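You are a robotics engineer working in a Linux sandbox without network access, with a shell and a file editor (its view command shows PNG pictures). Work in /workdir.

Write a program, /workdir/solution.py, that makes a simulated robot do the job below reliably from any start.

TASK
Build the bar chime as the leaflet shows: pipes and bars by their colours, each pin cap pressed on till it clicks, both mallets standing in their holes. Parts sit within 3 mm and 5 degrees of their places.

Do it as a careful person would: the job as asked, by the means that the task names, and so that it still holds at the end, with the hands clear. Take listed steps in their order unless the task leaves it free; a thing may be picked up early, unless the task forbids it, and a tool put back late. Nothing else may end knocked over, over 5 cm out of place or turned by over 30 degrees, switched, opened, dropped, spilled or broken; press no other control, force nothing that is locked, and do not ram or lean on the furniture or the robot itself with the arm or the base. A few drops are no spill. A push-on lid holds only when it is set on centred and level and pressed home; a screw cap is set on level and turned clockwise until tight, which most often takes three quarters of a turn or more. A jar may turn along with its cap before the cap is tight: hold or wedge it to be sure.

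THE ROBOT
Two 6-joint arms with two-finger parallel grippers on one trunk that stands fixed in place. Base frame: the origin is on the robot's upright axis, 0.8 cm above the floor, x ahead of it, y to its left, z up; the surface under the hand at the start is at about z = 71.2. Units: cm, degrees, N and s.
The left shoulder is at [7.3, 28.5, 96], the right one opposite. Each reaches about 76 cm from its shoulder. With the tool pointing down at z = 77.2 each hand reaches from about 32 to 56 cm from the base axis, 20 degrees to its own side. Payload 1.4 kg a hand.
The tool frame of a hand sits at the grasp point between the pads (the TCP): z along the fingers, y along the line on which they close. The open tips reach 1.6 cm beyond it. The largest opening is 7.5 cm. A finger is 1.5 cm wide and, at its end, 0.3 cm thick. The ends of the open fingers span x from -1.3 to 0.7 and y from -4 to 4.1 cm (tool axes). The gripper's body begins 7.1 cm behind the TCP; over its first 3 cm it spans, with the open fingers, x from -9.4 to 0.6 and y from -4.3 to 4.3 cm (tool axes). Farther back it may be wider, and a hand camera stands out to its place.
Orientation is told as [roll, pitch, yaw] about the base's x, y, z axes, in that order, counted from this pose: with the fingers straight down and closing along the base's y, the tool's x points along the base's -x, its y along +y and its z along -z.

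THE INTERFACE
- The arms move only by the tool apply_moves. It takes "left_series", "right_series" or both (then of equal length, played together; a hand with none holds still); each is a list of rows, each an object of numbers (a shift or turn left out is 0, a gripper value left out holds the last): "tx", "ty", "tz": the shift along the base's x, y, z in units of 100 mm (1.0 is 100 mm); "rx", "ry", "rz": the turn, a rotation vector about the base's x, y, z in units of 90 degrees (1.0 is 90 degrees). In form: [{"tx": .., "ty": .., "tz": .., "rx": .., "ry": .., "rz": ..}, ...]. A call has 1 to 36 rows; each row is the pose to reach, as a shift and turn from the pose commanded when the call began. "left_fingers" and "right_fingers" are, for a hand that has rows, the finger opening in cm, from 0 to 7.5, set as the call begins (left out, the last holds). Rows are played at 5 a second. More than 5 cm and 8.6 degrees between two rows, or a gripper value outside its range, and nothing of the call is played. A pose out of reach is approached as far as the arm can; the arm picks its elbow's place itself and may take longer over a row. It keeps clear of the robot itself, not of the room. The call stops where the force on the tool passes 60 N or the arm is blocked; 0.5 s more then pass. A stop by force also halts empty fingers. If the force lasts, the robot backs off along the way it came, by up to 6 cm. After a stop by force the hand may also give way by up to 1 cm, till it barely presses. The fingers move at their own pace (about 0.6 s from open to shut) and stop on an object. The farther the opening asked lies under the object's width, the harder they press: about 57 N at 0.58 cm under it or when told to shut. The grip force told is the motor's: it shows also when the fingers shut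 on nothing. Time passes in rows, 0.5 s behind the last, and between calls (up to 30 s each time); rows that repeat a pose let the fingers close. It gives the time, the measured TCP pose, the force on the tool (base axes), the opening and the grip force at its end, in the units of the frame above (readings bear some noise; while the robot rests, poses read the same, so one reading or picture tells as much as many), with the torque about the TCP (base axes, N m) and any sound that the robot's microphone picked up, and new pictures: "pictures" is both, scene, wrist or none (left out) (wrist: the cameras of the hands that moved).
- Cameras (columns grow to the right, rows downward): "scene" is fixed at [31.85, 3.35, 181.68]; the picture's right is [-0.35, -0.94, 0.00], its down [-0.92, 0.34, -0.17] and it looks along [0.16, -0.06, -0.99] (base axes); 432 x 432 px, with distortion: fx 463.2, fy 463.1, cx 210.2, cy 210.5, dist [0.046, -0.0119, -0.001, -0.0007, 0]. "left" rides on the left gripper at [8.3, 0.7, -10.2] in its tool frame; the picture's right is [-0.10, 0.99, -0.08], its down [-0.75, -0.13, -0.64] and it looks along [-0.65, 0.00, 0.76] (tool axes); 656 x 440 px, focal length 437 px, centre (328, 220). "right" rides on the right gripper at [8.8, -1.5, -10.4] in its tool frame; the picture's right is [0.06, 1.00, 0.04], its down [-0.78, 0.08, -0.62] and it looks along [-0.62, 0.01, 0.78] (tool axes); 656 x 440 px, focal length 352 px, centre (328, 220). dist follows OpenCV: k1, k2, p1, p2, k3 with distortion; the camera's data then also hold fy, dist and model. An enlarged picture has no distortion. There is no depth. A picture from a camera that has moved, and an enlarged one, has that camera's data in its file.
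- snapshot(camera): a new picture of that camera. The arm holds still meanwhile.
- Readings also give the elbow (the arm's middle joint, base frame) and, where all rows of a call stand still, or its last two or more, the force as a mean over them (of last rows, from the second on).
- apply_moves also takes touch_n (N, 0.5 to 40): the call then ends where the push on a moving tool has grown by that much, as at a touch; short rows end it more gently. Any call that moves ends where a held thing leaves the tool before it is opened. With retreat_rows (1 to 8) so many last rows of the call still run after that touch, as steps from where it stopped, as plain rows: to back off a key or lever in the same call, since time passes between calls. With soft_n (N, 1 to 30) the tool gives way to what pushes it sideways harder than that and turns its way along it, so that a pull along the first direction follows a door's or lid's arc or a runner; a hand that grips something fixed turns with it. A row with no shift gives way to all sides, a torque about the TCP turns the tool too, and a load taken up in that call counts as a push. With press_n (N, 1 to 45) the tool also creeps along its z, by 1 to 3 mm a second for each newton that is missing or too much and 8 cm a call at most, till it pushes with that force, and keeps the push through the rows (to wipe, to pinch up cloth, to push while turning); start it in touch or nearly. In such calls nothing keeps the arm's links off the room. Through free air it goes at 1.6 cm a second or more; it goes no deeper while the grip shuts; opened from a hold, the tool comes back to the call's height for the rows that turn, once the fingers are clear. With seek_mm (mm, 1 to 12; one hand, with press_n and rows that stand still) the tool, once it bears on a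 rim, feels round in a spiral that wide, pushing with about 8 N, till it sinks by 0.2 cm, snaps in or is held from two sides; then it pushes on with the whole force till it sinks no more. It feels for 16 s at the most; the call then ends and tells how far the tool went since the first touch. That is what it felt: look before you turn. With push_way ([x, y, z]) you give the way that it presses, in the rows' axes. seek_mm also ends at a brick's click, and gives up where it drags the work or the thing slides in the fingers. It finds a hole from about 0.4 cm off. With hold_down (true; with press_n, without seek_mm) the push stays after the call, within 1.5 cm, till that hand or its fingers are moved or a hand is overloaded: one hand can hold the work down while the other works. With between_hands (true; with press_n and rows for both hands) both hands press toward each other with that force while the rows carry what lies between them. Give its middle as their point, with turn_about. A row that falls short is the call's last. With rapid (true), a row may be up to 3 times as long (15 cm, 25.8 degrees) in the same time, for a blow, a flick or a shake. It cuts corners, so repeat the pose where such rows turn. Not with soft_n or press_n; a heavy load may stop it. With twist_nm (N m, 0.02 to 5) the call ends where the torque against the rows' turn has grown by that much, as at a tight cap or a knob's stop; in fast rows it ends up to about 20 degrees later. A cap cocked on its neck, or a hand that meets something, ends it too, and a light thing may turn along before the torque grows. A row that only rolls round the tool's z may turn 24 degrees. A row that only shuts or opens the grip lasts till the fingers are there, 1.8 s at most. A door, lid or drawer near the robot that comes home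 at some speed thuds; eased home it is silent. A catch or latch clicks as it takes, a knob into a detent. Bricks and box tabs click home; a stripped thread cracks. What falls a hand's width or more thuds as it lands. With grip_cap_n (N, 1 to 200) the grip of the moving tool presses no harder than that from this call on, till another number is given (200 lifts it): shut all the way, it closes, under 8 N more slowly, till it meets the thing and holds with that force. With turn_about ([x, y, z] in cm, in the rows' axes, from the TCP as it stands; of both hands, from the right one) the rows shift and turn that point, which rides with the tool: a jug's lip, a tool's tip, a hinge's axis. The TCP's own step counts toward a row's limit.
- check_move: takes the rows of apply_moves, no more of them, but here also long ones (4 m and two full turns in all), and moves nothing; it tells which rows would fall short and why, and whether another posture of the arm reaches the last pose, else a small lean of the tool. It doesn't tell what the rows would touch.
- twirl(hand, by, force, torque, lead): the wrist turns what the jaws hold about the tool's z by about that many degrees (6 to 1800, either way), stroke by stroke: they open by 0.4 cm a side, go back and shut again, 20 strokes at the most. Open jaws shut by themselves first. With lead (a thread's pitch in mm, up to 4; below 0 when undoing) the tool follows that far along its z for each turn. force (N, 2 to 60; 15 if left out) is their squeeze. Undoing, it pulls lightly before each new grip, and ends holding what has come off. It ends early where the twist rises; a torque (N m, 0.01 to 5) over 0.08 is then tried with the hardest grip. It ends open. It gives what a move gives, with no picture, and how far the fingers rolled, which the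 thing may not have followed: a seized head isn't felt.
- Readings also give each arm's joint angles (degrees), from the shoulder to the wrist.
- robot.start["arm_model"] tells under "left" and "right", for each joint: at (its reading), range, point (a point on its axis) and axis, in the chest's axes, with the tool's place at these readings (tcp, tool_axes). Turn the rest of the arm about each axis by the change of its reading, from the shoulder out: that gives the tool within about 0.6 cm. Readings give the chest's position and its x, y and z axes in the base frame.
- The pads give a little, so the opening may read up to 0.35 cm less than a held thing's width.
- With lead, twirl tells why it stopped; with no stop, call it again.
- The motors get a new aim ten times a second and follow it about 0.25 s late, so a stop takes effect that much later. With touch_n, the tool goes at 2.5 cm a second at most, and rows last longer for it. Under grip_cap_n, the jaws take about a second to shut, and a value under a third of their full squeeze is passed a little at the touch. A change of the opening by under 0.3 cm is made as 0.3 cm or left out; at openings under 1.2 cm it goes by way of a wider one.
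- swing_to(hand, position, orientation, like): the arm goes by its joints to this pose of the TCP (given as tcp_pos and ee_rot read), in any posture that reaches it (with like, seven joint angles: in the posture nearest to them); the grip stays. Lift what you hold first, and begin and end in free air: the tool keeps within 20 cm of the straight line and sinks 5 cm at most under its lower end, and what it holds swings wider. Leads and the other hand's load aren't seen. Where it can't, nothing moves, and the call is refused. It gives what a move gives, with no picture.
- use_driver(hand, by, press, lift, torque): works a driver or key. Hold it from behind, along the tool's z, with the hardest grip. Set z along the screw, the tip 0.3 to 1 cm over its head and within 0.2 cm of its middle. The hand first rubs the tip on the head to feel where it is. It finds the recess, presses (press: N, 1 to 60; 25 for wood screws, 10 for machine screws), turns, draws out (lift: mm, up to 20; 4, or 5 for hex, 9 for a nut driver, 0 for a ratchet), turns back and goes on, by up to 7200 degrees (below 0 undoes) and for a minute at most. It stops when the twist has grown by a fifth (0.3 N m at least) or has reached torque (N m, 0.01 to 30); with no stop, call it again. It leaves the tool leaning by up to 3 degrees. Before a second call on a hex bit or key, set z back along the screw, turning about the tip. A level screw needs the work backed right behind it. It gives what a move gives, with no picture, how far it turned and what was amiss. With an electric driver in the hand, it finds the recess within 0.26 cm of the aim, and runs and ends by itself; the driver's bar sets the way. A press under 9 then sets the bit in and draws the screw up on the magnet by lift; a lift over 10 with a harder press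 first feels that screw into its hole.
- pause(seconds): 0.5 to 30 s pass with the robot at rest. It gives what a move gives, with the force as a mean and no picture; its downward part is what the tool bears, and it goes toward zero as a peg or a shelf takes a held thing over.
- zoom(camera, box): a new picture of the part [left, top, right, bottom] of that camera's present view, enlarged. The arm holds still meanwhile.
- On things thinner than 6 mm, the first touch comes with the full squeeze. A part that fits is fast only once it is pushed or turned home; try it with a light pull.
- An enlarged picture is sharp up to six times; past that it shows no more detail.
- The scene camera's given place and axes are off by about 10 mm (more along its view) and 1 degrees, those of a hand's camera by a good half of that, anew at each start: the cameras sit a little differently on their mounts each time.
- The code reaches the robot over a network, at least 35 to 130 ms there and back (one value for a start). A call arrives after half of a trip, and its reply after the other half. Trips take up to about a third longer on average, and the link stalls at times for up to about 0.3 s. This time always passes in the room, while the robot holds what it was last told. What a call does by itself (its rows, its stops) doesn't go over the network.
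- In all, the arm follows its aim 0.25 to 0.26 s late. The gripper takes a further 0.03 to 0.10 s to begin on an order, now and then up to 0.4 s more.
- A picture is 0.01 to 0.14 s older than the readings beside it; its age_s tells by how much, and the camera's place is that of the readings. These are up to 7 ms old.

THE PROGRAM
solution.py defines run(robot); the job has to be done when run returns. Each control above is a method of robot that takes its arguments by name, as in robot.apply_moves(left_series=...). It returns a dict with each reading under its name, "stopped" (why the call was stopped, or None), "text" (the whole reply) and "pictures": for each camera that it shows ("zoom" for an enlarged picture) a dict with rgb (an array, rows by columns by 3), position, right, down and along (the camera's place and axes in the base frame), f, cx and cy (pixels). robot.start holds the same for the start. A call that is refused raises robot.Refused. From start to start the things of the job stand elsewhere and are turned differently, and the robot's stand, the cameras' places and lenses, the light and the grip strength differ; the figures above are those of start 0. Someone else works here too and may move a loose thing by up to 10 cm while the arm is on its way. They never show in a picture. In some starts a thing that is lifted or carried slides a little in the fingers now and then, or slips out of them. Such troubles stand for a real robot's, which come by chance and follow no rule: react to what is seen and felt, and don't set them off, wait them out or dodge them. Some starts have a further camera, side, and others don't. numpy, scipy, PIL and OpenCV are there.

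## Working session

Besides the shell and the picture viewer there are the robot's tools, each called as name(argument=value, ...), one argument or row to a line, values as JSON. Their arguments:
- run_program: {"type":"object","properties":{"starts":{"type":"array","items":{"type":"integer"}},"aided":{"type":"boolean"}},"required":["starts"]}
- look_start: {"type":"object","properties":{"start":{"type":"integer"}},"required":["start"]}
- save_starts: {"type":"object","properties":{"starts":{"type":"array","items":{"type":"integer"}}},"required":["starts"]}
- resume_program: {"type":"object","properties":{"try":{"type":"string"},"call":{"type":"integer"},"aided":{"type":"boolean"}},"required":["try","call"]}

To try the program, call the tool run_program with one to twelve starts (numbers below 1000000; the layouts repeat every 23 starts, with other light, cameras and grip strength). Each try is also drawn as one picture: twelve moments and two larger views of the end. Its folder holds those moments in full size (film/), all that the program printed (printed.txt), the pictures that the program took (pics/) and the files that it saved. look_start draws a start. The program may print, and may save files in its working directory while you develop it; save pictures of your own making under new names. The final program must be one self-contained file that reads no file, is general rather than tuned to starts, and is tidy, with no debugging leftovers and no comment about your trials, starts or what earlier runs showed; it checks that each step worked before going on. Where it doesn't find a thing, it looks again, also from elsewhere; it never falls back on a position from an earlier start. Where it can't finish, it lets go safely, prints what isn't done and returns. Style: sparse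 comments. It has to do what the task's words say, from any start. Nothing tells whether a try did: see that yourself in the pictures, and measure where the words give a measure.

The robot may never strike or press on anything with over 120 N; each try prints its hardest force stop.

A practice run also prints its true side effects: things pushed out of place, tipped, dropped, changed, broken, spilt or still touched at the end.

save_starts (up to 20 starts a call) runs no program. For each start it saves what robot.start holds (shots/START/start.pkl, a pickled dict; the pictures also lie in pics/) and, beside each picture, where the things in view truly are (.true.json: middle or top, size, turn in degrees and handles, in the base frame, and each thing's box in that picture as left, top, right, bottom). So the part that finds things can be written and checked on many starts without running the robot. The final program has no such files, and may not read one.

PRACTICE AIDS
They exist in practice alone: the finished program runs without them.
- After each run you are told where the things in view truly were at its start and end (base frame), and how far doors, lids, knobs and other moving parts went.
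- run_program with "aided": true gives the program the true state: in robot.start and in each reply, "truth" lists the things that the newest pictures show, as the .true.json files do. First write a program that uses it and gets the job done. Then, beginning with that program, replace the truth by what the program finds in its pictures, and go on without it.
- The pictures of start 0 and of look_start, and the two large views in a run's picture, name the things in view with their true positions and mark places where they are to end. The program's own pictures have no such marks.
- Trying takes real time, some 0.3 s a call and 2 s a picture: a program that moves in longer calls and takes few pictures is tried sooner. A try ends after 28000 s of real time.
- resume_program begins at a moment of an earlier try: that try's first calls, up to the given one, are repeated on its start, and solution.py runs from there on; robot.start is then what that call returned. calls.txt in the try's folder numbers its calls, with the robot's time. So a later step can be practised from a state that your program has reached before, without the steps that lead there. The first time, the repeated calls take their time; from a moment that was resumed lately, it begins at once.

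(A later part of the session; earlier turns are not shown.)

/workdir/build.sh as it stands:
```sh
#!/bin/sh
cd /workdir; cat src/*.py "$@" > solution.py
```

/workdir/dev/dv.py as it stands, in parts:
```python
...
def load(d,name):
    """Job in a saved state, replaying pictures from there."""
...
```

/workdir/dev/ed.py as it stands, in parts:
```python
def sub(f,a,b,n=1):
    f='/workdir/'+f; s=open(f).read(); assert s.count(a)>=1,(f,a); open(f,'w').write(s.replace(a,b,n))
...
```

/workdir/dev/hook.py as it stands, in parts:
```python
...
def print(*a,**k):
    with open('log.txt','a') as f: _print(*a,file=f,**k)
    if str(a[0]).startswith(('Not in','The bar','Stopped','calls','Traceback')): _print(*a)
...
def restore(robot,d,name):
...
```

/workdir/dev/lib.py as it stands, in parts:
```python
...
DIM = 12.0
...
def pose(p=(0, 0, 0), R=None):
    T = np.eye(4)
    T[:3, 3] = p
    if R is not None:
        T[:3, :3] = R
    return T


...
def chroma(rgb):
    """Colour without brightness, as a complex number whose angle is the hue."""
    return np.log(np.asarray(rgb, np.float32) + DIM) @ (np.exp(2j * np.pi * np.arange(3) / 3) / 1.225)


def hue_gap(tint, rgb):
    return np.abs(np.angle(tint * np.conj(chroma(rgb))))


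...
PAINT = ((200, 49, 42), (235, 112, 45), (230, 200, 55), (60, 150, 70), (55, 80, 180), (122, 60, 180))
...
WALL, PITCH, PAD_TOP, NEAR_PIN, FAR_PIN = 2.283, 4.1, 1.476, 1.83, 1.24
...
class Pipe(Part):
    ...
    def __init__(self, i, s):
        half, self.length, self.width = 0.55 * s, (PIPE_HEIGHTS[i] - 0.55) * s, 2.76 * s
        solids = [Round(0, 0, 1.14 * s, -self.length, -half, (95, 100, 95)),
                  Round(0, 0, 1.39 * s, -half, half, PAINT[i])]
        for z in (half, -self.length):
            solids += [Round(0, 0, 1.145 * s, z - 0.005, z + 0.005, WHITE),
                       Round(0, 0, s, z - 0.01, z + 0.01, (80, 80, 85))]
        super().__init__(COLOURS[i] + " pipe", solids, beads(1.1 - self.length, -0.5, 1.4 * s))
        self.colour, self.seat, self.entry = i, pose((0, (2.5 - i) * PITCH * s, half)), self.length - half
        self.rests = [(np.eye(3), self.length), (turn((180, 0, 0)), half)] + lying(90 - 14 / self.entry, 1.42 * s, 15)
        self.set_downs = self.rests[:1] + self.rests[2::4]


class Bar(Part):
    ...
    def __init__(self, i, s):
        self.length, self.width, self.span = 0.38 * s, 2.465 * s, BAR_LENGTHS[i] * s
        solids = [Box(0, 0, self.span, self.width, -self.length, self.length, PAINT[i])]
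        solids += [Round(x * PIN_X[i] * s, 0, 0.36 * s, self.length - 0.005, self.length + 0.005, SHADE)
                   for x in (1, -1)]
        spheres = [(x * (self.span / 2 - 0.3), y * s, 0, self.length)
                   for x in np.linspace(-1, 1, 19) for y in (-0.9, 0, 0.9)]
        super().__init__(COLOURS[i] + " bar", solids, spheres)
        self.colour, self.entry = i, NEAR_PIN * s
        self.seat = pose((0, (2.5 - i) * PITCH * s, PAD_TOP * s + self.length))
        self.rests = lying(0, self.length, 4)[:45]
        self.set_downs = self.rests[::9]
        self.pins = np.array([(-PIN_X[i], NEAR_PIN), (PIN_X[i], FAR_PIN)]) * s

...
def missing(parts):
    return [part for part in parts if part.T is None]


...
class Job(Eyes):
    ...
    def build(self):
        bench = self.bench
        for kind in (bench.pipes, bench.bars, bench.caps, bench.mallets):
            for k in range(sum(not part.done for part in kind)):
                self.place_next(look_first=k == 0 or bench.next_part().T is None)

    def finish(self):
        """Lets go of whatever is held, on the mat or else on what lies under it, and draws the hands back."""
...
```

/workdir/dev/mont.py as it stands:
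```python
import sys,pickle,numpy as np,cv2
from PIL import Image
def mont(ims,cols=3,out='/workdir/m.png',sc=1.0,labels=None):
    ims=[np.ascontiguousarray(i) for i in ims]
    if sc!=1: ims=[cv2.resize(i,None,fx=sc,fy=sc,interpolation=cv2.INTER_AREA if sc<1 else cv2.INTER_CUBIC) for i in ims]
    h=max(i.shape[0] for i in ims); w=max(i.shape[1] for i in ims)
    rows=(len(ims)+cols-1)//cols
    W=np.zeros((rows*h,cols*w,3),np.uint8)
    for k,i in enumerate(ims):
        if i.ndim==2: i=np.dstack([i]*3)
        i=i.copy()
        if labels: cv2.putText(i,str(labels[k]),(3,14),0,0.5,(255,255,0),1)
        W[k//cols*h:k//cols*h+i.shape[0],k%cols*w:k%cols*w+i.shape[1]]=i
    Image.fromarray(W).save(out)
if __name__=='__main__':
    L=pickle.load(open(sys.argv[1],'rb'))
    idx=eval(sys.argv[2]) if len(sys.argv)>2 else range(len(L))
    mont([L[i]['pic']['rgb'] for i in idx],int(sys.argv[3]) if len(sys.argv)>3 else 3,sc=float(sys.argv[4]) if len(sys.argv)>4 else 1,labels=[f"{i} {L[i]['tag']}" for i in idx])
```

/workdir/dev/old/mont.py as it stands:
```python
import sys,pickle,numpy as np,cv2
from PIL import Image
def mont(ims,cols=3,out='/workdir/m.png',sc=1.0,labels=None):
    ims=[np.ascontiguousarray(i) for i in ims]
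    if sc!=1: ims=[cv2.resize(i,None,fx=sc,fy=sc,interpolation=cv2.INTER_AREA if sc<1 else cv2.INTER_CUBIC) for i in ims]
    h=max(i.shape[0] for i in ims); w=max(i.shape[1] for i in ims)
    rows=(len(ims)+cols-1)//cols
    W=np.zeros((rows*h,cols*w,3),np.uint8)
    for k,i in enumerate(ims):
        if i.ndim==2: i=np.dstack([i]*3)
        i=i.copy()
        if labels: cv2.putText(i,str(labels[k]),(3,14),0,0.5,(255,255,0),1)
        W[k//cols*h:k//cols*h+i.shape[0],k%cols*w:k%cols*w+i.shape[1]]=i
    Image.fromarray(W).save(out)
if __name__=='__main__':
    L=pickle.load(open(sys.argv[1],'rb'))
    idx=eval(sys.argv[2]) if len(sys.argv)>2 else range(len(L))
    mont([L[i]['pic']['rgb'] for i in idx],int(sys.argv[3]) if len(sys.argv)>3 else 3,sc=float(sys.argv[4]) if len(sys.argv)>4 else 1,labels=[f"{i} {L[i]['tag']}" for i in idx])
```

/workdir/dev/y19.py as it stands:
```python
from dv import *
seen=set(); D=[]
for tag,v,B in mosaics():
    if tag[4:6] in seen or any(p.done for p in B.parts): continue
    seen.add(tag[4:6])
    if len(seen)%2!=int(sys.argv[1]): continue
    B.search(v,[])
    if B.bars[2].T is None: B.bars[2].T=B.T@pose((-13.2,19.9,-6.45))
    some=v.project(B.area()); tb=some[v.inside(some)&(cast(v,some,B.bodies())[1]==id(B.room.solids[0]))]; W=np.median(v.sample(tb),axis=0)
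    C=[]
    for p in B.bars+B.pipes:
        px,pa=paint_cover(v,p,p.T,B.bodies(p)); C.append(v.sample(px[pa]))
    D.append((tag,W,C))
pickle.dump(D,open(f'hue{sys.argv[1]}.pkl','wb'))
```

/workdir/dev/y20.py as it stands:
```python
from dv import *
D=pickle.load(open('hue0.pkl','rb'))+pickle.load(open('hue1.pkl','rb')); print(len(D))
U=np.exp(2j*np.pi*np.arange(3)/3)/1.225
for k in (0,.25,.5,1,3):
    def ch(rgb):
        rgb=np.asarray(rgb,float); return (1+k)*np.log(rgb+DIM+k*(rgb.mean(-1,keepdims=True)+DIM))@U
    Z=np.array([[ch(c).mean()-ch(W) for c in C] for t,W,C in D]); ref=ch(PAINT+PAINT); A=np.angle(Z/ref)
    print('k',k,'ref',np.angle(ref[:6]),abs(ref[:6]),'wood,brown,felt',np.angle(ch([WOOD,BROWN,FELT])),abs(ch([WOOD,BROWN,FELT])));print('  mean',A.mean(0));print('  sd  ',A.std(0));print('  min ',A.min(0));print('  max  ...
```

```bash
cd /workdir/dev; cat ../src/*.py > lib.py; python - <<'E'
s=open('y19.py').read()
s=s.replace("    some=v.project","    if missing(B.bars+B.pipes): print(tag,[p.name for p in missing(B.bars+B.pipes)]); continue\n    some=v.project")
open('y19.py','w').write(s)
E
(python y19.py 0 & python y19.py 1; wait); python y20.py; cat dv.py; cat u1.py
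```

```text
007_06_000 ['red bar', 'green bar']
007_10_000 ['orange bar']
24
k 0 ref [ 0.08  0.56  0.95  2.24 -2.39 -1.42] [1.07 1.04 1.   0.62 0.76 0.7 ] wood,brown,felt [0.59 0.27 2.3 ] [0.34 0.61 0.14]
  mean [ 0.08  0.16  0.08  0.12 -0.15  0.1   0.01 -0.02  0.    0.04  0.03 -0.1 ]
  sd   [0.17 0.08 0.06 0.1  0.07 0.08 0.09 0.08 0.05 0.08 0.05 0.06]
  min  [-0.15  0.02 -0.01 -0.04 -0.28  0.   -0.19 -0.25 -0.1  -0.14 -0.06 -0.2 ]
  max  [ 0.43  0.31  0.2   0.31 -0.01  0.36  0.16  0.12  0.12  0.17  0.16 -0.01]
  mag  [0.92 0.9  0.51 0.55 0.67 0.48 0.29 0.32 0.34 0.18 0.26 0.22]
k 0.25 ref [ 0.07  0.51  0.94  2.23 -2.37 -1.45] [1.06 0.99 0.92 0.62 0.76 0.68] wood,brown,felt [0.58 0.25 2.3 ] [0.34 0.61 0.14]
  mean [ 0.06  0.15  0.09  0.11 -0.14  0.11  0.02  0.    0.    0.04  0.01 -0.09]
  sd   [0.14 0.07 0.07 0.09 0.06 0.08 0.09 0.08 0.05 0.08 0.05 0.05]
  min  [-0.14  0.   -0.02 -0.03 -0.28  0.02 -0.18 -0.22 -0.11 -0.12 -0.07 -0.18]
  max  [ 0.33  0.28  0.21  0.3  -0.01  0.39  0.16  0.15  0.13  0.17  0.14  0.  ]
  mag  [0.92 0.83 0.48 0.56 0.66 0.46 0.29 0.32 0.33 0.18 0.26 0.22]
k 0.5 ref [ 0.06  0.48  0.93  2.23 -2.35 -1.46] [1.06 0.96 0.88 0.62 0.76 0.67] wood,brown,felt [0.57 0.24 2.3 ] [0.33 0.61 0.15]
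  mean [ 0.05  0.14  0.09  0.11 -0.13  0.11  0.02  0.01  0.01  0.05  0.   -0.08]
  sd   [0.13 0.07 0.07 0.08 0.06 0.09 0.09 0.08 0.05 0.07 0.05 0.05]
  min  [-0.13 -0.01 -0.03 -0.02 -0.27  0.02 -0.18 -0.2  -0.11 -0.11 -0.08 -0.17]
  max  [ 0.29  0.27  0.23  0.29 -0.01  0.41  0.16  0.16  0.14  0.17  0.13  0.02]
  mag  [0.93 0.8  0.46 0.56 0.66 0.45 0.29 0.32 0.32 0.18 0.26 0.22]
k 1 ref [ 0.06  0.45  0.92  2.22 -2.33 -1.49] [1.07 0.95 0.84 0.63 0.76 0.65] wood,brown,felt [0.56 0.23 2.29] [0.33 0.61 0.15]
  mean [ 0.04  0.14  0.1   0.1  -0.13  0.12  0.02  0.02  0.01  0.05 -0.01 -0.07]
  sd   [0.11 0.07 0.08 0.08 0.06 0.09 0.08 0.08 0.06 0.07 0.05 0.05]
  min  [-0.13 -0.02 -0.04 -0.02 -0.27  0.03 -0.17 -0.18 -0.11 -0.1  -0.09 -0.16]
  max  [ 0.25  0.26  0.24  0.28 -0.01  0.43  0.16  0.18  0.14  0.17  0.11  0.03]
  mag  [0.94 0.78 0.45 0.57 0.66 0.44 0.29 0.32 0.32 0.19 0.26 0.22]
k 3 ref [ 0.05  0.4   0.9   2.21 -2.31 -1.52] [1.1  0.94 0.79 0.64 0.78 0.64] wood,brown,felt [0.54 0.21 2.29] [0.33 0.62 0.15]
  mean [ 0.03  0.13  0.11  0.1  -0.12  0.13  0.02  0.04  0.01  0.06 -0.02 -0.05]
  sd   [0.1  0.07 0.09 0.07 0.06 0.09 0.08 0.08 0.06 0.06 0.05 0.05]
  min  [-0.12 -0.03 -0.05 -0.01 -0.25  0.04 -0.17 -0.16 -0.12 -0.08 -0.1  -0.14]
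  max  [0.2  0.25 0.26 0.27 0.   0.46 0.16 0.19 0.16 0.17 0.09 0.05]
  mag  [0.96 0.77 0.43 0.57 0.66 0.43 0.3  0.32 0.31 0.19 0.26 0.22]
from lib import *
import lib,pickle,time,json,sys
from mont import mont
np.set_printoptions(precision=2,suppress=True,linewidth=190)
def draw(v,Es,sc=1,corner=(0,0),size=None):
    corner=np.array(corner,float); size=tuple(int(x) for x in (v.size*sc if size is None else size))
    im=np.clip(cv2.warpAffine(v.rgb,np.c_[np.eye(2)*sc,-corner*sc],size,flags=cv2.INTER_CUBIC),0,255).astype(np.uint8)
    for E in Es:
        if E.view is not v: continue
        if not hasattr(E,'weight'): E.match(2)
        ok=(E.weight>.25)&(np.abs(E.errors())<1.5)
        for p,o in zip(E.pixels(),ok):
            cv2.circle(im,tuple(int(x) for x in np.round((p-corner)*sc*16)),10,(0,255,255) if o else (255,0,255),-1,cv2.LINE_AA,4)
    return im
def crop(v,Es,p,half=100,sc=3):
    return draw(v,Es,sc,v.project(p)-half/sc,(2*half,2*half))
from PIL import Image
import glob
import functools
@functools.cache
def files(d):
    L=pickle.load(open(d+'/rec.pkl','rb')); P=[(k,c) for k,l in enumerate(L) for c in sorted(l[2]['pictures'])]
    return dict(zip(P,sorted(glob.glob(d+'/pics/*.png'),key=lambda f:(int(f.split('/')[-1].split('_')[0]),f))))
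class Replay:
    class Refused(Exception): pass
    def __init__(s,d):
        s.d=d; s.log=pickle.load(open(d+'/rec.pkl','rb')); s.k=0; s.start=s.get()
    def get(s):
        r=dict(s.log[s.k][2]); r['pictures']={c:{**p,'rgb':np.array(Image.open(files(s.d)[s.k,c]).convert('RGB'))} for c,p in r['pictures'].items()}; s.k+=1; return r
    def __getattr__(s,name):
        def f(**kw):
            if name=='apply_moves':
                if s.k<len(s.log) and s.log[s.k][0]==name: return s.get()
                return next(l[2] for l in s.log[s.k-1::-1] if 'left_tcp_pos' in l[2])
            while s.log[s.k][0]=='apply_moves': print('skip',s.k); s.k+=1
            return s.get()
        return f
class Fake:
    """Ideal arms, no pictures."""
    def __init__(s,i): s.start=pickle.load(open(f'/workdir/shots/{i}/start.pkl','rb')); s.rows=0
def fake_play(a,reads,fingers=None,**o):
    for A,B in zip([a.aim]+reads,reads):
        d=offset(B,A); assert np.linalg.norm(d[:3])<5 and np.linalg.norm(d[3:])<8.6,d
    a.robot.rows+=len(reads); a.aim=a.read=reads[-1]; a.width=fingers or a.width
def truth(i):
    t=json.load(open(f'/workdir/shots/{i}/pics/000_scene.true.json')); return t['things'] if isinstance(t,dict) and 'things' in t else t
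def true_job(i):
    O=pickle.load(open('/workdir/dev/cal7.pkl','rb'))[i]
    J=Job(Fake(i))
    for a in J.arms: a.fold()
    J.set_bench(O['F'],O['s']); B=J.bench; B.unseen=[]; ms=list(B.mallets); cs=list(B.caps)
    for t in truth(i):
        n=t['name']; m=np.array(t['centre'],float)
        if 'pipe' in n: p=B.pipes[COLOURS.index(n.split()[0])]; p.T=pose((*m[:2],B.mat_z+p.length))
        elif 'bar' in n: p=B.bars[COLOURS.index(n.split()[0])]; p.T=pose((*m[:2],B.mat_z+RAIL*B.s+p.length),turn((0,0,t['yaw']+90)))
        elif 'mallet' in n: p=ms.pop(); p.T=pose((*m[:2],B.mat_z+p.length))
        elif 'cap' in n: p=cs.pop(); p.T=pose((*m[:2],B.mat_z+p.length-MAT*B.s*(B.off_mat(m)>0)))
    for p,xy in zip(cs,((-27,-28),(-28,-36),(-26.5,-33),(-26.5,-40))): p.T=pose(carry(B.T,(*xy,-9.12*B.s+p.length)))
    for p,s in zip(sorted(B.caps,key=lambda p:-p.T[1,3])+sorted(B.mallets,key=lambda p:-p.T[1,3]),B.pins+B.holes): p.seat=s
    return J
import re,functools,os
@functools.cache
def rec(d): return pickle.load(open(f'/workdir/runs/{d}/rec.pkl','rb'))
def pic(d,k):
    (c,p),=rec(d)[k][2]['pictures'].items(); return View({**p,'rgb':np.array(Image.open(files('/workdir/runs/'+d)[k,c]).convert('RGB'))})
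def surveys(d): return [int(x) for x in re.findall(r'^SURVEY (\d+)',open(f'/workdir/runs/{d}/log.txt').read(),re.M)]
def numbered(d,kind): return sorted(int(f.split('_')[-1][:-4]) for f in glob.glob(f'/workdir/runs/{d}/{kind}_*.pkl'))
def load(d,name):
    """Job in a saved state, replaying pictures from there."""
    S=pickle.load(open(f'/workdir/runs/{d}/{name}.pkl','rb')); R=Replay('/workdir/runs/'+d); R.k=S.get('k',S['call']+1)
    J=Job(R); J.set_bench(S['F'],S['s']); J.scene=S['scene']; J.bench.unseen=[]
    for p,v in zip(J.bench.parts,S['parts']): p.T,p.done,p.seat=v
    last=next(l[2] for l in R.log[R.k-1::-1] if 'left_tcp_pos' in l[2])
    for i,(a,v) in enumerate(zip(J.arms,S['arms'])):
        a.zero,a.mount,a.aim,a.hold,k=v; a.load=None if k is None else J.bench.parts[k]; a.note(last)
        if 'reads' in S: a.read,a.width=S['reads'][i]
    return J,S
def mosaic(d,n):
    J,S=load(d,f'st_{n}'); k=n
    while not(rec(d)[k][0]=='snapshot' and rec(d)[k][1]['camera']=='scene'): k-=1
    e=k+1
    while e<=n and rec(d)[e][0]=='zoom' and rec(d)[e][1]['camera']=='scene': e+=1
    v=pic(d,k); v.sharpen([pic(d,j) for j in range(k+1,e)]); v.T=J.scene
    return J,v
def flat(v,B,Es=(),cell=.09,xr=(-37,11),yr=(-52,46),z=None):
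    xs,ys=np.meshgrid(np.arange(xr[1],xr[0],-cell),np.arange(yr[1],yr[0],-cell),indexing='ij'); z=B.mat_z+1 if z is None else z
    im=np.clip(v.sample(v.project(carry(B.T,np.stack([xs,ys,0*xs+z-B.deck_z],-1)))),0,255).astype(np.uint8)
    for E in Es:
        if not len(E.points): continue
        P=carry(inv(B.T),v.on_level(E.pixels(),z))
        for p in P: cv2.circle(im,(int((yr[1]-p[1])/cell*16),int((xr[1]-p[0])/cell*16)),6,(255,0,255),-1,cv2.LINE_AA,4)
    return im
def mosaics(pat='*'):
    for f in sorted(glob.glob(f'/workdir/dev/ms/{pat}.pkl')):
        D,F,s,done=pickle.load(open(f,'rb')); v=View.__new__(View); v.__dict__=D; v.gain=1.; v.rgb=v.rgb.astype(np.float32); B=Bench(F,s); B.unseen=[]
        for k,T in done.items(): B.parts[k].T=T; B.parts[k].done=True
        yield f.split('/')[-1][:-4],v,B
def los(sel=lambda tag,k:True):
    for tag,D,S,H in pickle.load(open('/workdir/dev/los.pkl','rb')):
        if not sel(tag,S['part']): continue
        v=View.__new__(View); v.__dict__=D; v.gain=1.; v.rgb=v.rgb.astype(np.float32); B=Bench(S['F'],S['s']); B.unseen=[]
        for p,x in zip(B.parts,S['parts']): p.T,p.done,p.seat=x
        yield tag,v,B,B.parts[S['part']],[Body(hand_solids(w),T) for T,w in H]
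from dv import *
ims=[];lab=[]
for name,v,B in mosaics(sys.argv[1] if len(sys.argv)>1 else '*'):
    t0=time.time(); B.search(v,[]); tr=truth(int(name[4:6])%23); out=[]
    for p in B.parts:
        if p.done: continue
        if p.T is None: out.append('MISSING '+p.name); continue
        c=carry(p.T,(p.low+p.high)/2); E=Edges(v,p,B.bodies(),3); E.match(2)
        d=min([np.linalg.norm(c-t['centre']) for t in tr if set(p.name.split())<=set(t['name'].split())]+[99])
        if isinstance(p,Cap): ims.append(crop(v,[],p.T[:3,3],24,1.2))
        elif d>1.6 or E.support()<.65 or p.T[2,2]<.995: out.append(f"{p.name} {E.support()*100:.0f}"+(f'!{d:.1f}' if d>1.6 else '')+(f'^{np.degrees(np.arccos(p.T[2,2])):.0f}' if p.T[2,2]<.999 else ''))
    print(name,f'{time.time()-t0:.0f}s',*out,sep=' | ')
mont(ims,30,out='/workdir/m%s.png'%(sys.argv[2] if len(sys.argv)>2 else ''))
```

```bash
cd /workdir/dev; cat > y21.py <<'E'
from dv import *
D=pickle.load(open('hue0.pkl','rb'))+pickle.load(open('hue1.pkl','rb'))
U=np.exp(2j*np.pi*np.arange(3)/3)/1.225
k=.5
def ch(rgb):
    rgb=np.asarray(rgb,float); return (1+k)*np.log(rgb+DIM+k*(rgb.mean(-1,keepdims=True)+DIM))@U
M=np.array([[np.median(c,axis=0)/W*W.mean() for c in C] for t,W,C in D])
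print(np.median(M,0).round()); print(np.mean([W for t,W,C in D],0))
P=np.median(M,0).round()
Z=np.array([[ch(c).mean()-ch(W) for c in C] for t,W,C in D]); A=np.angle(Z/ch(P))
for (t,W,C),a,z in zip(D,A,Z): print(t,W,a[:6],abs(z[:6]))
print(np.angle(ch(P)),abs(ch(P)))
E
python y21.py; grep -n "PAINT\|chroma\|VIVID" ../src/*.py
```

```text
[[190.  44.  28.]
 [193. 110.  16.]
 [234. 223.  64.]
 [ 49. 137.  66.]
 [ 53.  99. 233.]
 [174.  86. 229.]
 [165.  75.  71.]
 [202. 131.  79.]
 [209. 192.  99.]
 [ 82. 139.  93.]
 [ 71.  85. 144.]
 [120.  89. 150.]]
[190.83 184.55 182.02]
007_01_000 [197.55 201.71 210.21] [-0.11 -0.09  0.01  0.01 -0.11  0.05] [1.17 1.15 0.71 0.72 0.82 0.57]
007_03_000 [166.51 162.   149.75] [0.16 0.   0.06 0.19 0.08 0.06] [1.18 1.06 0.69 0.57 0.81 0.53]
007_05_000 [152.   149.82 134.99] [-0.21 -0.23 -0.1  -0.13 -0.05 -0.06] [1.08 1.   1.   0.66 0.93 0.65]
007_07_000 [183.11 169.5  160.  ] [-0.16 -0.12  0.09 -0.07 -0.11 -0.05] [1.16 1.12 0.79 0.77 1.   0.67]
007_09_000 [165. 156. 164.] [-0.08 -0.09 -0.04 -0.03 -0.06 -0.02] [1.21 1.1  1.25 0.73 1.   0.68]
007_11_000 [205.63 192.   191.  ] [-0.14 -0.16 -0.07 -0.1  -0.08 -0.05] [1.05 0.8  1.05 0.67 0.91 0.59]
025_26_058 [228.06 218.14 208.34] [-0.21 -0.1   0.09 -0.09 -0.09 -0.03] [0.96 0.87 0.53 0.6  0.89 0.57]
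028_25_061 [205.87 209.11 228.72] [ 0.02 -0.03  0.03  0.04 -0.05  0.03] [1.14 1.19 0.56 0.65 0.79 0.52]
028_28_058 [254.7  254.84 254.9 ] [ 0.06  0.05  0.04  0.03 -0.18  0.31] [1.22 1.38 0.94 0.72 0.71 0.47]
028_32_060 [166.65 176.66 178.09] [ 0.21 -0.    0.    0.09  0.07  0.05] [1.47 1.37 1.4  0.71 0.94 0.65]
032_31_058 [235.83 202.56 191.98] [-0.   -0.08 -0.02  0.03 -0.04 -0.03] [1.11 1.1  1.02 0.68 0.9  0.58]
032_34_057 [160.42 168.5  146.15] [-0.22 -0.21 -0.09 -0.1  -0.07 -0.07] [0.99 0.89 0.87 0.58 0.84 0.58]
032_49_062 [211.04 216.66 224.78] [ 0.07 -0.04  0.01  0.07  0.04  0.06] [1.16 1.11 0.97 0.57 0.81 0.51]
007_00_000 [194.09 180.   190.24] [-0.14 -0.13  0.11 -0.09 -0.14  0.06] [1.06 1.05 0.59 0.67 0.84 0.54]
007_02_000 [176.81 154.87 150.91] [-0.16 -0.14  0.15 -0.06 -0.08 -0.05] [1.07 1.02 0.54 0.67 0.93 0.62]
007_04_000 [154.84 155.21 151.  ] [-0.01 -0.1  -0.05 -0.01  0.02 -0.01] [1.09 1.04 0.94 0.56 0.83 0.56]
007_08_000 [201. 188. 165.] [-0.08 -0.09  0.09 -0.01 -0.06 -0.  ] [1.17 1.08 0.46 0.69 0.91 0.61]
025_24_057 [167.67 167.14 151.25] [-0.2  -0.21 -0.04 -0.08 -0.07 -0.07] [0.93 0.83 0.64 0.56 0.8  0.55]
028_23_062 [197.   198.79 194.  ] [ 0.01 -0.06  0.03  0.07  0.01  0.  ] [1.11 1.07 0.7  0.61 0.89 0.6 ]
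028_27_057 [192.21 178.92 183.16] [-0.04 -0.09 -0.04 -0.05 -0.04 -0.03] [1.13 1.12 1.12 0.67 0.9  0.58]
028_30_063 [173.96 163.05 160.09] [0.18 0.03 0.1  0.16 0.04 0.05] [1.3  1.32 0.73 0.66 0.89 0.59]
032_29_063 [185.   194.05 189.17] [ 0.09 -0.02 -0.01  0.11  0.03 -0.  ] [1.15 1.16 1.09 0.64 0.87 0.59]
032_33_063 [233.19 212.19 228.98] [ 0.15  0.02  0.13  0.09 -0.06  0.2 ] [1.23 1.26 0.59 0.65 0.66 0.45]
032_47_058 [171.65 159.51 161.86] [-0.   -0.07 -0.04 -0.01 -0.03 -0.04] [1.18 1.18 1.19 0.68 0.92 0.61]
[ 0.15  0.71  1.01  2.33 -2.44 -1.37  0.05  0.51  0.93  2.3  -2.31 -1.52] [1.18 1.2  0.83 0.65 0.91 0.62 0.61 0.59 0.5  0.35 0.47 0.33]
../src/1_vis.py:137:        return np.mean(chroma(self.sample(np.atleast_2d(pixels)))) - self.tint
../src/1_vis.py:154:def chroma(rgb):
../src/1_vis.py:160:    return np.abs(np.angle(tint * np.conj(chroma(rgb))))
../src/1_vis.py:347:        grey = (owner[0] != owner[1]) & (size < 1.5) & (abs(chroma(colour)) < 0.12).all(0)
../src/2_kit.py:6:PAINT = ((200, 49, 42), (235, 112, 45), (230, 200, 55), (60, 150, 70), (55, 80, 180), (122, 60, 180))
../src/2_kit.py:7:VIVID = (0.45, 0.55, 0.45, 0.3, 0.22, 0.2)
../src/2_kit.py:30:    for i, paint in enumerate(PAINT):
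../src/2_kit.py:140:                  Round(0, 0, 1.39 * s, -half, half, PAINT[i])]
../src/2_kit.py:161:        solids = [Box(0, 0, self.span, self.width, -self.length, self.length, PAINT[i])]
../src/4_bench.py:185:        least = (0.4 if isinstance(part, Pipe) else 0.7) * VIVID[part.colour]
../src/4_bench.py:186:        return hue_gap(tint, PAINT[part.colour]) if abs(tint) > least else np.pi
../src/4_bench.py:195:            view.tint = chroma(np.median(view.sample(table), axis=0))
../src/4_bench.py:196:        tints = (chroma(flat) - view.tint) * view.inside(pixels)
../src/4_bench.py:229:        return np.mean((hue_gap(view.tint_at(pixels), drawn) < 0.55) & (abs(chroma(drawn)) > 0.45))
../src/4_bench.py:249:            if isinstance(part, Bar) and hue_gap(view.tint_at(spot), PAINT[part.colour]) > 0.6:
../src/4_bench.py:280:    paint = PAINT[part.colour]
../src/4_bench.py:282:    alike = [id(s) for body in others for s in body.solids if tuple(s.colour) in PAINT and hue_gap(chroma(s.colour), paint) < 0.6]
../src/4_bench.py:294:    amount = (chroma(view.sample(pixels)) / chroma(PAINT[part.colour])).real
../src/4_bench.py:300:    mask = (hue_gap(tints, PAINT[part.colour]) < 0.45) & (abs(tints) > VIVID[part.colour])
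```

```bash
cd /workdir/dev; cat ed.py; (python u1.py '007_0[0-5]*' a; python u1.py '02[35]*' a) > u_old1.txt & (python u1.py '007_0[6-9]*' b; python u1.py '007_1*' b;  python u1.py '028*' b; python u1.py '03*' b ) > u_old2.txt; wait; cat u_old1.txt u_old2.txt | grep '|.*|'; ls ms | wc -l
```

```text
def sub(f,a,b,n=1):
    f='/workdir/'+f; s=open(f).read(); assert s.count(a)>=1,(f,a); open(f,'w').write(s.replace(a,b,n))
def between(f,a,b,new):
    f='/workdir/'+f; s=open(f).read(); i=s.index(a); j=s.index(b,i+1) if b else len(s); open(f,'w').write(s[:i]+new+s[j:])
007_02_000 | 8s | blue pipe 60
007_04_000 | 8s | green pipe 53
007_05_000 | 11s | yellow bar 60
023_02_062 | 9s | blue pipe 55
023_02_190 | 6s | blue pipe 55
023_03_062 | 10s | purple pipe 47
023_03_192 | 6s | purple pipe 51
023_04_062 | 8s | green pipe 53
023_04_111 | 8s | green pipe 56
023_08_058 | 9s | orange pipe 70!1.8 | green pipe 68!1.7 | purple pipe 61!1.7 | mallet 95!1.7 | mallet 92!1.9
023_08_365 | 1s | mallet 95!1.7 | mallet 91!1.8
025_06_058 | 9s | red pipe 85!1.8 | orange pipe 85!1.8 | yellow pipe 86!2.1 | green pipe 88!2.1 | blue pipe 89!2.2 | purple pipe 77!1.8 | red bar 94!2.7 | orange bar 96!3.0 | yellow bar 93!2.6 | green bar 93!2.9 | blue bar 82!2.0 | purple bar 75!1.9 | mallet 95!2.4 | mallet 96!2.4
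025_06_202 | 6s | red bar 96!2.7 | orange bar 96!3.0 | yellow bar 93!2.6 | green bar 94!2.9 | blue bar 82!2.0 | purple bar 75!1.9 | mallet 95!2.4 | mallet 94!2.4
025_06_376 | 1s | mallet 96!2.5 | mallet 94!2.4
025_06_554 | 1s | mallet 96!2.5 | mallet 96!2.4
025_08_058 | 9s | orange pipe 72!1.9 | green pipe 66!1.8 | purple pipe 62!1.7 | mallet 95!1.8 | mallet 92!1.9
025_08_178 | 6s | purple pipe 74!1.7 | mallet 95!1.8 | mallet 92!1.9
025_08_244 | 6s | mallet 95!1.8 | mallet 91!1.9
025_08_387 | 1s | mallet 95!1.8 | mallet 92!1.9
025_08_612 | 1s | mallet 95!1.8 | mallet 91!1.9
025_08_712 | 1s | mallet 78!14.8
025_10_148 | 9s | green pipe 92!7.1
025_11_060 | 10s | red pipe 56 | green pipe 56 | blue pipe 57
025_11_1923 | 1s | MISSING pin cap
025_11_2165 | 1s | MISSING pin cap
025_11_2252 | 1s | MISSING pin cap
025_24_057 | 9s | yellow pipe 58 | green pipe 58 | purple pipe 37
025_24_140 | 8s | yellow pipe 59 | green pipe 64 | purple pipe 39
025_24_245 | 6s | purple pipe 41
025_26_058 | 7s | red pipe 61 | orange pipe 52 | yellow pipe 61 | green pipe 58 | blue pipe 62 | purple pipe 57 | green bar 41
025_26_246 | 6s | green bar 40
025_26_705 | 1s | mallet 86!12.9
007_06_000 | 7s | red pipe 91!1.8 | orange pipe 85!1.9 | yellow pipe 90!2.2 | green pipe 89!2.1 | blue pipe 92!2.2 | purple pipe 91!1.8 | MISSING red bar | orange bar 46!10.4 | yellow bar 73!2.7 | MISSING green bar | blue bar 89!2.1 | purple bar 78!2.0 | mallet 95!2.4 | mallet 95!2.4
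007_07_000 | 9s | red pipe 83!1.6 | green pipe 85!1.6
007_08_000 | 8s | red pipe 81!1.7 | orange pipe 81!2.1 | yellow pipe 86!1.7 | green pipe 86!1.9 | purple pipe 90!1.9 | mallet 94!1.9 | mallet 90!2.1
007_10_000 | 9s | red bar 41 | MISSING orange bar | yellow bar 64 | green bar 56
007_11_000 | 9s | red pipe 63 | green pipe 61
028_23_1004 | 1s | mallet 81!13.4
028_27_057 | 8s | red pipe 57 | green pipe 37 | purple pipe 41
028_27_090 | 7s | green pipe 35 | purple pipe 38
028_27_205 | 6s | purple pipe 38
028_28_058 | 9s | red pipe 85!7.9 | yellow pipe 80!9.2 | green pipe 60 | blue pipe 47!4.9
028_28_139 | 7s | green pipe 58!8.6^86 | blue pipe 48!4.9
028_28_152 | 7s | green pipe 58!8.6^86 | blue pipe 45!4.9
028_30_063 | 10s | red pipe 83!1.6 | yellow pipe 88!2.7 | green pipe 90!1.6
028_30_688 | 1s | mallet 87!12.0^3
028_32_060 | 11s | purple pipe 61 | MISSING yellow bar
028_32_206 | 9s | MISSING yellow bar
028_32_590 | 1s | mallet 86!12.5^3
032_29_063 | 9s | red pipe 92!1.8 | orange pipe 89!1.9 | yellow pipe 93!2.2 | green pipe 82!2.2 | blue pipe 92!2.3 | purple pipe 63!1.8 | red bar 94!2.8 | orange bar 100!3.2 | yellow bar 78!2.6 | green bar 96!3.0 | blue bar 71!2.0 | purple bar 94!1.9 | mallet 96!2.5 | mallet 97!2.3
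032_29_211 | 7s | red bar 93!2.8 | orange bar 100!3.2 | yellow bar 77!2.6 | green bar 94!3.0 | blue bar 69!2.0 | purple bar 94!1.9 | mallet 96!2.5 | mallet 97!2.2
032_29_441 | 1s | mallet 96!2.5 | mallet 98!2.2
032_29_645 | 1s | mallet 96!2.5 | mallet 96!2.5
032_31_058 | 12s | red pipe 49 | orange pipe 84!1.7 | green pipe 64!1.6 | blue pipe 53 | purple pipe 45 | mallet 96!1.7 | mallet 95!1.8
032_31_206 | 6s | mallet 97!1.7 | mallet 94!1.8
032_31_350 | 1s | mallet 97!1.7 | mallet 94!1.8
032_31_547 | 1s | mallet 96!1.8 | mallet 95!1.8
032_33_063 | 10s | blue bar 49
032_33_216 | 6s | blue bar 58
032_33_284 | 3s | blue bar 53
032_34_057 | 8s | red pipe 59 | orange pipe 65 | green pipe 53 | blue pipe 43 | purple pipe 39
032_47_058 | 10s | red pipe 87!33.7 | orange pipe 90!34.7 | yellow pipe 93!18.9 | green pipe 77!26.9 | blue pipe 82!29.9 | purple pipe 68!20.4 | red bar 70!19.7 | orange bar 100!27.6 | yellow bar 70!15.9 | green bar 97!23.6 | blue bar 75!9.8 | purple bar 72!6.0 | mallet 96!29.6 | mallet 96!27.7
032_47_094 | 10s | orange pipe 91!34.7 | yellow pipe 93!18.9 | green pipe 79!26.9 | blue pipe 80!29.9 | purple pipe 74!20.4 | red bar 70!19.7 | orange bar 100!27.7 | yellow bar 70!15.9 | green bar 91!23.6 | blue bar 75!9.8 | purple bar 72!6.0 | mallet 96!29.6 | mallet 96!27.7
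032_47_239 | 7s | red bar 70!19.7 | orange bar 100!27.6 | yellow bar 71!15.9 | green bar 94!23.6 | blue bar 75!9.8 | purple bar 72!6.0 | mallet 96!29.6 | mallet 96!27.9^3
131
```

```bash
cd /workdir/dev; python - <<'E'
from ed import *
sub('src/1_vis.py','''    return np.log(np.asarray(rgb, np.float32) + DIM) @ (np.exp(2j * np.pi * np.arange(3) / 3) / 1.225)''','''    light = np.asarray(rgb, np.float32) + DIM
    return np.log(light + light.mean(-1, keepdims=True) / 2) @ (1.225 * np.exp(2j * np.pi * np.arange(3) / 3))''')
sub('src/2_kit.py','VIVID =','BAR_PAINT = ((195, 42, 32), (205, 108, 22), (234, 223, 62), (49, 137, 66), (53, 101, 230), (174, 86, 225))\nVIVID =')
sub('src/2_kit.py','VIVID = (0.45, 0.55, 0.45, 0.3, 0.22, 0.2)','VIVID = (0.45, 0.52, 0.38, 0.3, 0.22, 0.2)')
sub('src/2_kit.py','self.length, self.length, PAINT[i])]','self.length, self.length, BAR_PAINT[i])]')
sub('src/2_kit.py','''        self.colour, self.entry = i, NEAR_PIN * s''','''        self.colour, self.paint, self.entry = i, BAR_PAINT[i], NEAR_PIN * s''')
sub('src/2_kit.py','''        self.colour, self.seat, self.entry = i, pose((0, (2.5 - i) * PITCH * s, half)), self.length - half''','''        self.colour, self.paint, self.entry = i, PAINT[i], self.length - half
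        self.seat = pose((0, (2.5 - i) * PITCH * s, half))''')
sub('src/4_bench.py','''    paint = PAINT[part.colour]
    solid = next(s for s in part.solids if tuple(s.colour) == paint)
    alike = [id(s) for body in others for s in body.solids if tuple(s.colour) in PAINT and hue_gap(chroma(s.colour), paint) < 0.6]''','''    solid = next(s for s in part.solids if tuple(s.colour) == part.paint)
    alike = [id(s) for body in others for s in body.solids
             if tuple(s.colour) in PAINT + BAR_PAINT and hue_gap(chroma(s.colour), part.paint) < 0.7]''')
sub('src/4_bench.py','PAINT[part.colour]','part.paint',9)
E
cat ../src/*.py > lib.py
(python u1.py '007_0[0-5]*' a; python u1.py '02[35]*' a) > u_new1.txt & (python u1.py '007_0[6-9]*' b; python u1.py '007_1*' b;  python u1.py '028*' b; python u1.py '03*' b ) > u_new2.txt; wait; 
for t in old new; do cat u_${t}1.txt u_${t}2.txt | sed -E 's/\| [0-9]+s//; s/ [0-9]+!/!/g; s/\| [a-z ]+![12]\.[0-9]//g; s/\| [a-z ]+ [0-9]+( |$)//g; s/ +/ /g; s/ $//' > u_$t.cmp; done; diff u_old.cmp u_new.cmp
```

```text
95,96c95,96
< 028_32_060 | MISSING yellow bar
< 028_32_206 | MISSING yellow bar
---
> 028_32_060
> 028_32_206
119c119
< 032_47_058 | red pipe!33.7 | orange pipe!34.7 | yellow pipe!18.9 | green pipe!26.9 | blue pipe!29.9 | purple pipe!20.4 | red bar!19.7 | orange bar!27.6 | yellow bar!15.9 | green bar!23.6 | blue bar!9.8 | purple bar!6.0 | mallet!29.6 | mallet!27.7
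---
> 032_47_058 | red pipe!33.7 | orange pipe!34.7 | yellow pipe!18.9 | green pipe!26.9 | blue pipe!29.9 | purple pipe!20.4 | red bar!19.7 | orange bar!27.7 | yellow bar!15.9 | green bar!23.6 | blue bar!9.8 | purple bar!6.0 | mallet!29.6 | mallet!27.7
121c121
< 032_47_239 | red bar!19.7 | orange bar!27.6 | yellow bar!15.9 | green bar!23.6 | blue bar!9.8 | purple bar!6.0 | mallet!29.6 | mallet!27.9^3
---
> 032_47_239 | red bar!19.7 | orange bar!27.7 | yellow bar!15.9 | green bar!23.6 | blue bar!9.8 | purple bar!6.0 | mallet!29.6 | mallet!27.9^3
```

```bash
cd /workdir; cat dev/hook.py dev/full.py dev/m7.py dev/s.py; ls runs/032_start47 | grep st_ | tr '\n' ' '; ls runs/032_start33 | grep st_ | tr '\n' ' '
```

```text
# ---- dev hooks
import pickle as _pk, time as _time, traceback as _tb
np.set_printoptions(precision=2,suppress=True,linewidth=200)
_print=print; LIMIT=1150
def print(*a,**k):
    with open('log.txt','a') as f: _print(*a,file=f,**k)
    if str(a[0]).startswith(('Not in','The bar','Stopped','calls','Traceback')): _print(*a)
_refine=refine; _ES=[]
def refine(u,*a):
    r=_refine(u,*a); _ES.append((u[0].T,r[0],[x.T for x in u],u)); del _ES[:-4]; return r
class Rec:
    """Records replies (without pixels) for offline replay."""
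    def __init__(s,robot): s.first=0; s.r=robot; s.start=robot.start; s.Refused=robot.Refused; s.log=[]; s.keep('start',{},robot.start); s.t0=_time.time()
    def keep(s,name,kw,r):
        s.log.append((name,{k:v for k,v in kw.items() if 'series' not in k},{**r,'pictures':{c:{k:v for k,v in p.items() if k!='rgb'} for c,p in r.get('pictures',{}).items()}}))
    def __getattr__(s,name):
        def f(**kw):
            if len(s.log)>LIMIT: raise RuntimeError('dev call limit')
            r=getattr(s.r,name)(**kw); s.keep(name,kw,r)
            if 'leant' in r.get('text','') or r.get('stopped') or r.get('heard') not in (None,'snap'): print('EVENT',now(),extra(r))
            return r
        return f
    def save(s): _pk.dump(s.log,open('rec.pkl','wb'))
_run=run
def run(robot):
    global REC
    REC=Rec(robot)
    if 'arm_model' in robot.start: _pk.dump(dict(robot.start),open('start.pkl','wb'))
    try: main(REC)
    except Exception: print(_tb.format_exc())
    REC.save(); print('calls',len(REC.log),'real',round(_time.time()-REC.t0),'cpu',round(_time.process_time()),'MB',__import__('resource').getrusage(0).ru_maxrss//1000)

def state(J):
    return dict(call=len(REC.log)-1+getattr(REC,'first',0),F=J.bench.T,s=J.bench.s,scene=J.scene,tints=getattr(J,'tints',None),
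        parts=[(p.T,p.done,p.seat) for p in J.bench.parts],
        arms=[(a.zero,a.mount,a.aim,a.hold,a.load and J.bench.parts.index(a.load)) for a in J.arms])
def keep(J,name,**more):
    S=state(J); S.update(more); _pk.dump(S,open(f'st_{name}.pkl','wb')); print('kept',name,'call',S['call'])
def restore(robot,d,name):
    S=_pk.load(open(f'{d}/st_{name}.pkl','rb')); now=robot.start; robot.first=S['call']
    robot.start=_pk.load(open(sorted(__import__('glob').glob(f"/workdir/runs/*_start{d.split('start')[-1]}/start.pkl")or[f"/workdir/shots/{d.split('start')[-1]}/start.pkl"])[0],'rb'))
    J=Job(robot); J.set_bench(S['F'],S['s']); J.scene=S['scene']; J.bench.unseen=[]
    if S.get('tints'): J.tints=S['tints']
    for p,v in zip(J.bench.parts,S['parts']): p.T,p.done,p.seat=v
    if 'left_tcp_pos' not in now: now=robot.pause(seconds=0.5)
    for a,v in zip(J.arms,S['arms']):
        a.zero,a.mount,a.aim,a.hold,k=v; a.load=None if k is None else J.bench.parts[k]; a.note(now)
    return J,S
def extra(r): return [l for l in r['text'].split('\n') if not l.startswith(('left_','right_','chest','time_s')) and 'joints allow' not in l]
def overlay(name,Es):
    views=list(dict.fromkeys(E.view for E in Es)); ims=[]
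    for v in views:
        im=np.clip(v.rgb,0,255).astype(np.uint8).copy()
        for E in Es:
            if E.view is v:
                ok=(E.weight>.25)&(np.abs(E.errors())<1.5)
                for p,o in zip(E.pixels(),ok): cv2.circle(im,tuple(int(x) for x in np.round(p*16)),9,(0,255,255) if o else (255,0,255),-1,cv2.LINE_AA,4)
        ims.append(cv2.resize(im,(int(im.shape[1]*440/im.shape[0]),440)))
    cv2.imwrite(name+'.jpg',np.hstack(ims)[...,::-1])

def now(): return len(REC.log)-1+REC.first
def wrap(cls,name):
    def deco(f):
        old=getattr(cls,name); setattr(cls,name,lambda *a,**k:f(old,*a,**k))
    return deco
@wrap(Job,'sight')
def _(old,J,arm,part,point,spread):
    h=arm.hold; r=old(J,arm,part,point,spread); k=[i for i,e in enumerate(_ES) if e[0] is part.T][0]; _,J.Es,Ts,U=_ES[k]; [x.put(T) for x,T in zip(U,Ts)]; alt='ALT' if k and _ES[k-1][3][0].things[0] is part else ''; overlay(f'o{now():03d}',J.Es); f=(0,0,-part.length)
    print('   sight',now(),alt,[round(E.support(),2) for E in J.Es],'foot',carry(part.T,f)-point,'lean',np.degrees(part.T[:2,2]).round(1),'dhold',offset(arm.hold,h).round(1) if arm.load else '','lag',carry(arm.T@arm.hold,f)-carry(arm.true(arm.aim)@arm.hold,f))
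    return r
@wrap(Job,'pick')
def _(old,J,move,part):
    k=int(np.abs(part.grips-move.grip).sum((1,2)).argmin()); T0=part.T
    print(now(),part.name,move.arm.side,list(itertools.product(part.tilts,part.shifts,part.bites))[k],'relay' if move.target is not None else '',move.arm.reply['time_s'])
    _pk.dump(state(J),open(f'st_{now()}.pkl','wb')); r=old(J,move,part)
    if move.arm.load: print('   moved',(part.T-T0)[:3,3],'width',round(move.arm.width-part.width,2),'hold',offset(move.arm.hold,inv(move.grip)))
    return r
@wrap(Arm,'dip')
def _(old,a,*k):
    r=old(a,*k); print('   dip',k[1:3],*r); return r
@wrap(Job,'survey')
def _(old,J):
    old(J); B=J.bench
    print('SURVEY',now(),'; '.join(p.name[:3]+p.name.split()[-1][0]+(' ?' if p.T is None else ' %.0f,%.0f,%.1f'%tuple(carry(inv(B.T),p.T[:3,3]))+('' if p.T[2,2]>.995 else '^%.0f'%np.degrees(np.arccos(p.T[2,2])))) for p in B.parts if not p.done))
    keep(J,str(now()))
@wrap(Job,'locate')
def _(old,J,arm,part):
    _pk.dump(dict(state(J),arm=J.arms.index(arm),part=J.bench.parts.index(part),reads=[(a.read,a.width) for a in J.arms],k=len(REC.log)),open(f'lo_{now()}.pkl','wb'))
    return old(J,arm,part)
@wrap(Job,'sight')
def _(old,J,arm,part,point,spread):
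    _pk.dump(dict(state(J),arm=J.arms.index(arm),part=J.bench.parts.index(part),reads=[(a.read,a.width) for a in J.arms],k=len(REC.log),args=(point,spread),watching=J.watching),open(f'si_{now()}.pkl','wb'))
    return old(J,arm,part,point,spread)
@wrap(Arm,'press')
def _(old,a,T,p,F):
    k=len(REC.log)
    try: return old(a,T,p,F)
    finally: print('   press',a.side[0],round(np.degrees(np.arccos(-T[2,2]))),[(f,l[2].get('heard') or '',l[2]['stopped'] or '') for f,l in zip(F*3,REC.log[k:])],a.clicked)
@wrap(Job,'advance')
def _(old,J):
    REC.save(); return old(J)
def main(robot):
    _run(robot)
def main(robot):
    global LIMIT; LIMIT=480
    J,S=restore(robot,'/workdir/runs/025_start11','397')
    for k in range(6): J.place_next(False)
    J.build(); J.finish(); print('The bar chime')
import sys,re,glob
for d in sorted(glob.glob(f'/workdir/runs/{sys.argv[1]}*'),key=lambda d:int(d.split('start')[-1])):
    out=[]; 
    for l in open(d+'/log.txt'):
        m=re.match(r'(\d+) (.*) (left|right) \((-?\d+), (\S+), (\S+)\) (relay)?',l)
        if m: w=m[2].split(); out.append(f"{m[1]}:{(w[0][0] if w[0] not in('pin','mallet') else '')+w[-1][0].upper()}{m[3][0]}{m[4]}"+('>' if m[7] else ''))
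        elif l.startswith('   dip (1.2'): out[-1]+='.'
        elif l.startswith('   press'): f=re.findall(r"\((\d+), '(\w*)'",l); out[-1]+='!'+next((a for a,b in f if b),'T' if 'True' in l else 'no')
        elif ' ALT ' in l: out[-1]+='~'
        elif l.startswith('Looking'): out.append('['+l[15:].strip().replace('the ','')+']')
        elif l.startswith(('EVENT','Stopped','Traceback')): out.append('{'+l.strip()[:150]+'}')
        elif l.startswith(('The bar','Not in')): out.append('OK' if l[0]=='T' else 'FAIL')
    seen={}; res=[]
    for o in out:
        k=re.sub(r'^\d+:','',o); seen[k]=seen.get(k,0)+1
        if seen[k]<=3 or '.' in k and k[0]!='[': res.append(o)
    print(d.split('/')[-1],*res)
st_113.pkl st_117.pkl st_139.pkl st_161.pkl st_183.pkl st_205.pkl st_239.pkl st_58.pkl st_80.pkl st_94.pkl st_107.pkl st_130.pkl st_156.pkl st_179.pkl st_216.pkl st_238.pkl st_260.pkl st_284.pkl st_306.pkl st_328.pkl st_350.pkl st_396.pkl st_427.pkl st_431.pkl st_465.pkl st_497.pkl st_544.pkl st_589.pkl st_613.pkl st_63.pkl st_674.pkl st_687.pkl st_709.pkl st_733.pkl st_764.pkl st_794.pkl st_817.pkl st_85.pkl st_878.pkl st_891.pkl st_913.pkl 
```

```bash
cd /workdir; cat > dev/m9.py <<'E'
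def main(robot):
    global LIMIT; LIMIT=500
    d,n=open('/workdir/dev/which.txt').read().split()
    J,S=restore(robot,'/workdir/runs/'+d,n)
    J.build(); J.finish(); print('The bar chime')
E
echo "032_start47 239" > dev/which.txt; ./build.sh dev/hook.py dev/m9.py
```

```text
(no output)
```

resume_program(
  try="032_start47",
  call=239,
)

```text
start 47: the program ran to its end; ended at 1315 s after 449 calls; force stops 0; side effects: none; picture: runs/033_start47/film.png
truly, at the start (base frame, cm): red collared pipe middle [61.2, 11.1, 76.3], turned 75.0 degrees; red tone bar middle [23.1, 36.2, 73.9], turned -45.0 degrees; orange collared pipe middle [72.6, -3.2, 75.8], turned 21.0 degrees; orange tone bar middle [15.0, 44.3, 73.9], turned -45.0 degrees; yellow collared pipe middle [54.1, 7.1, 75.4], turned -7.0 degrees; yellow tone bar middle [27.1, 32.1, 73.9], turned -45.0 degrees; green collared pipe middle [60.9, -4.5, 74.9], turned 75.0 degrees; green tone bar middle [19.0, 40.2, 73.9], turned -45.0 degrees; blue collared pipe middle [65.5, -4.1, 74.7], turned -65.0 degrees; blue tone bar middle [42.0, 15.7, 73.9], turned -135.0 degrees; purple collared pipe middle [62.7, 4.2, 74.3], turned -60.0 degrees; purple tone bar middle [37.8, 12.6, 73.9], turned -139.0 degrees; chime mallet middle [68.1, 9.0, 81.4], turned -45.0 degrees; chime mallet middle [74.4, 2.4, 81.4], turned -45.0 degrees; pin cap middle [42.0, 0.9, 71.8], turned 29.0 degrees; pin cap middle [47.1, 3.1, 73.2], turned 104.0 degrees
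truly, at the end (base frame, cm): red collared pipe middle [43.9, 34.6, 78.0], turned 120.0 degrees; red tone bar middle [44.1, 34.7, 82.5], turned -45.0 degrees; orange collared pipe middle [47.0, 31.6, 78.4], turned -8.0 degrees; orange tone bar middle [46.9, 31.4, 82.5], turned 134.0 degrees; yellow collared pipe middle [49.9, 28.6, 78.8], turned 22.0 degrees; yellow tone bar middle [50.0, 28.6, 82.5], turned -45.0 degrees; green collared pipe middle [52.8, 25.5, 79.3], turned 73.0 degrees; green tone bar middle [52.9, 25.5, 82.5], turned 134.0 degrees; blue collared pipe middle [55.9, 22.5, 79.6], turned -112.0 degrees; blue tone bar middle [55.8, 22.5, 82.5], turned -45.0 degrees; purple collared pipe middle [58.8, 19.5, 80.0], turned -74.0 degrees; purple tone bar middle [58.9, 19.5, 82.5], turned -45.0 degrees; chime mallet middle [45.2, 40.6, 86.5], turned -28.0 degrees; chime mallet middle [64.8, 20.7, 86.5], turned -45.0 degrees; pin cap middle [43.3, 28.0, 83.7], turned 164.0 degrees; pin cap middle [40.1, 30.8, 83.7], turned 134.0 degrees
The bar chime
calls 450 real 1079 cpu 94 MB 278
```

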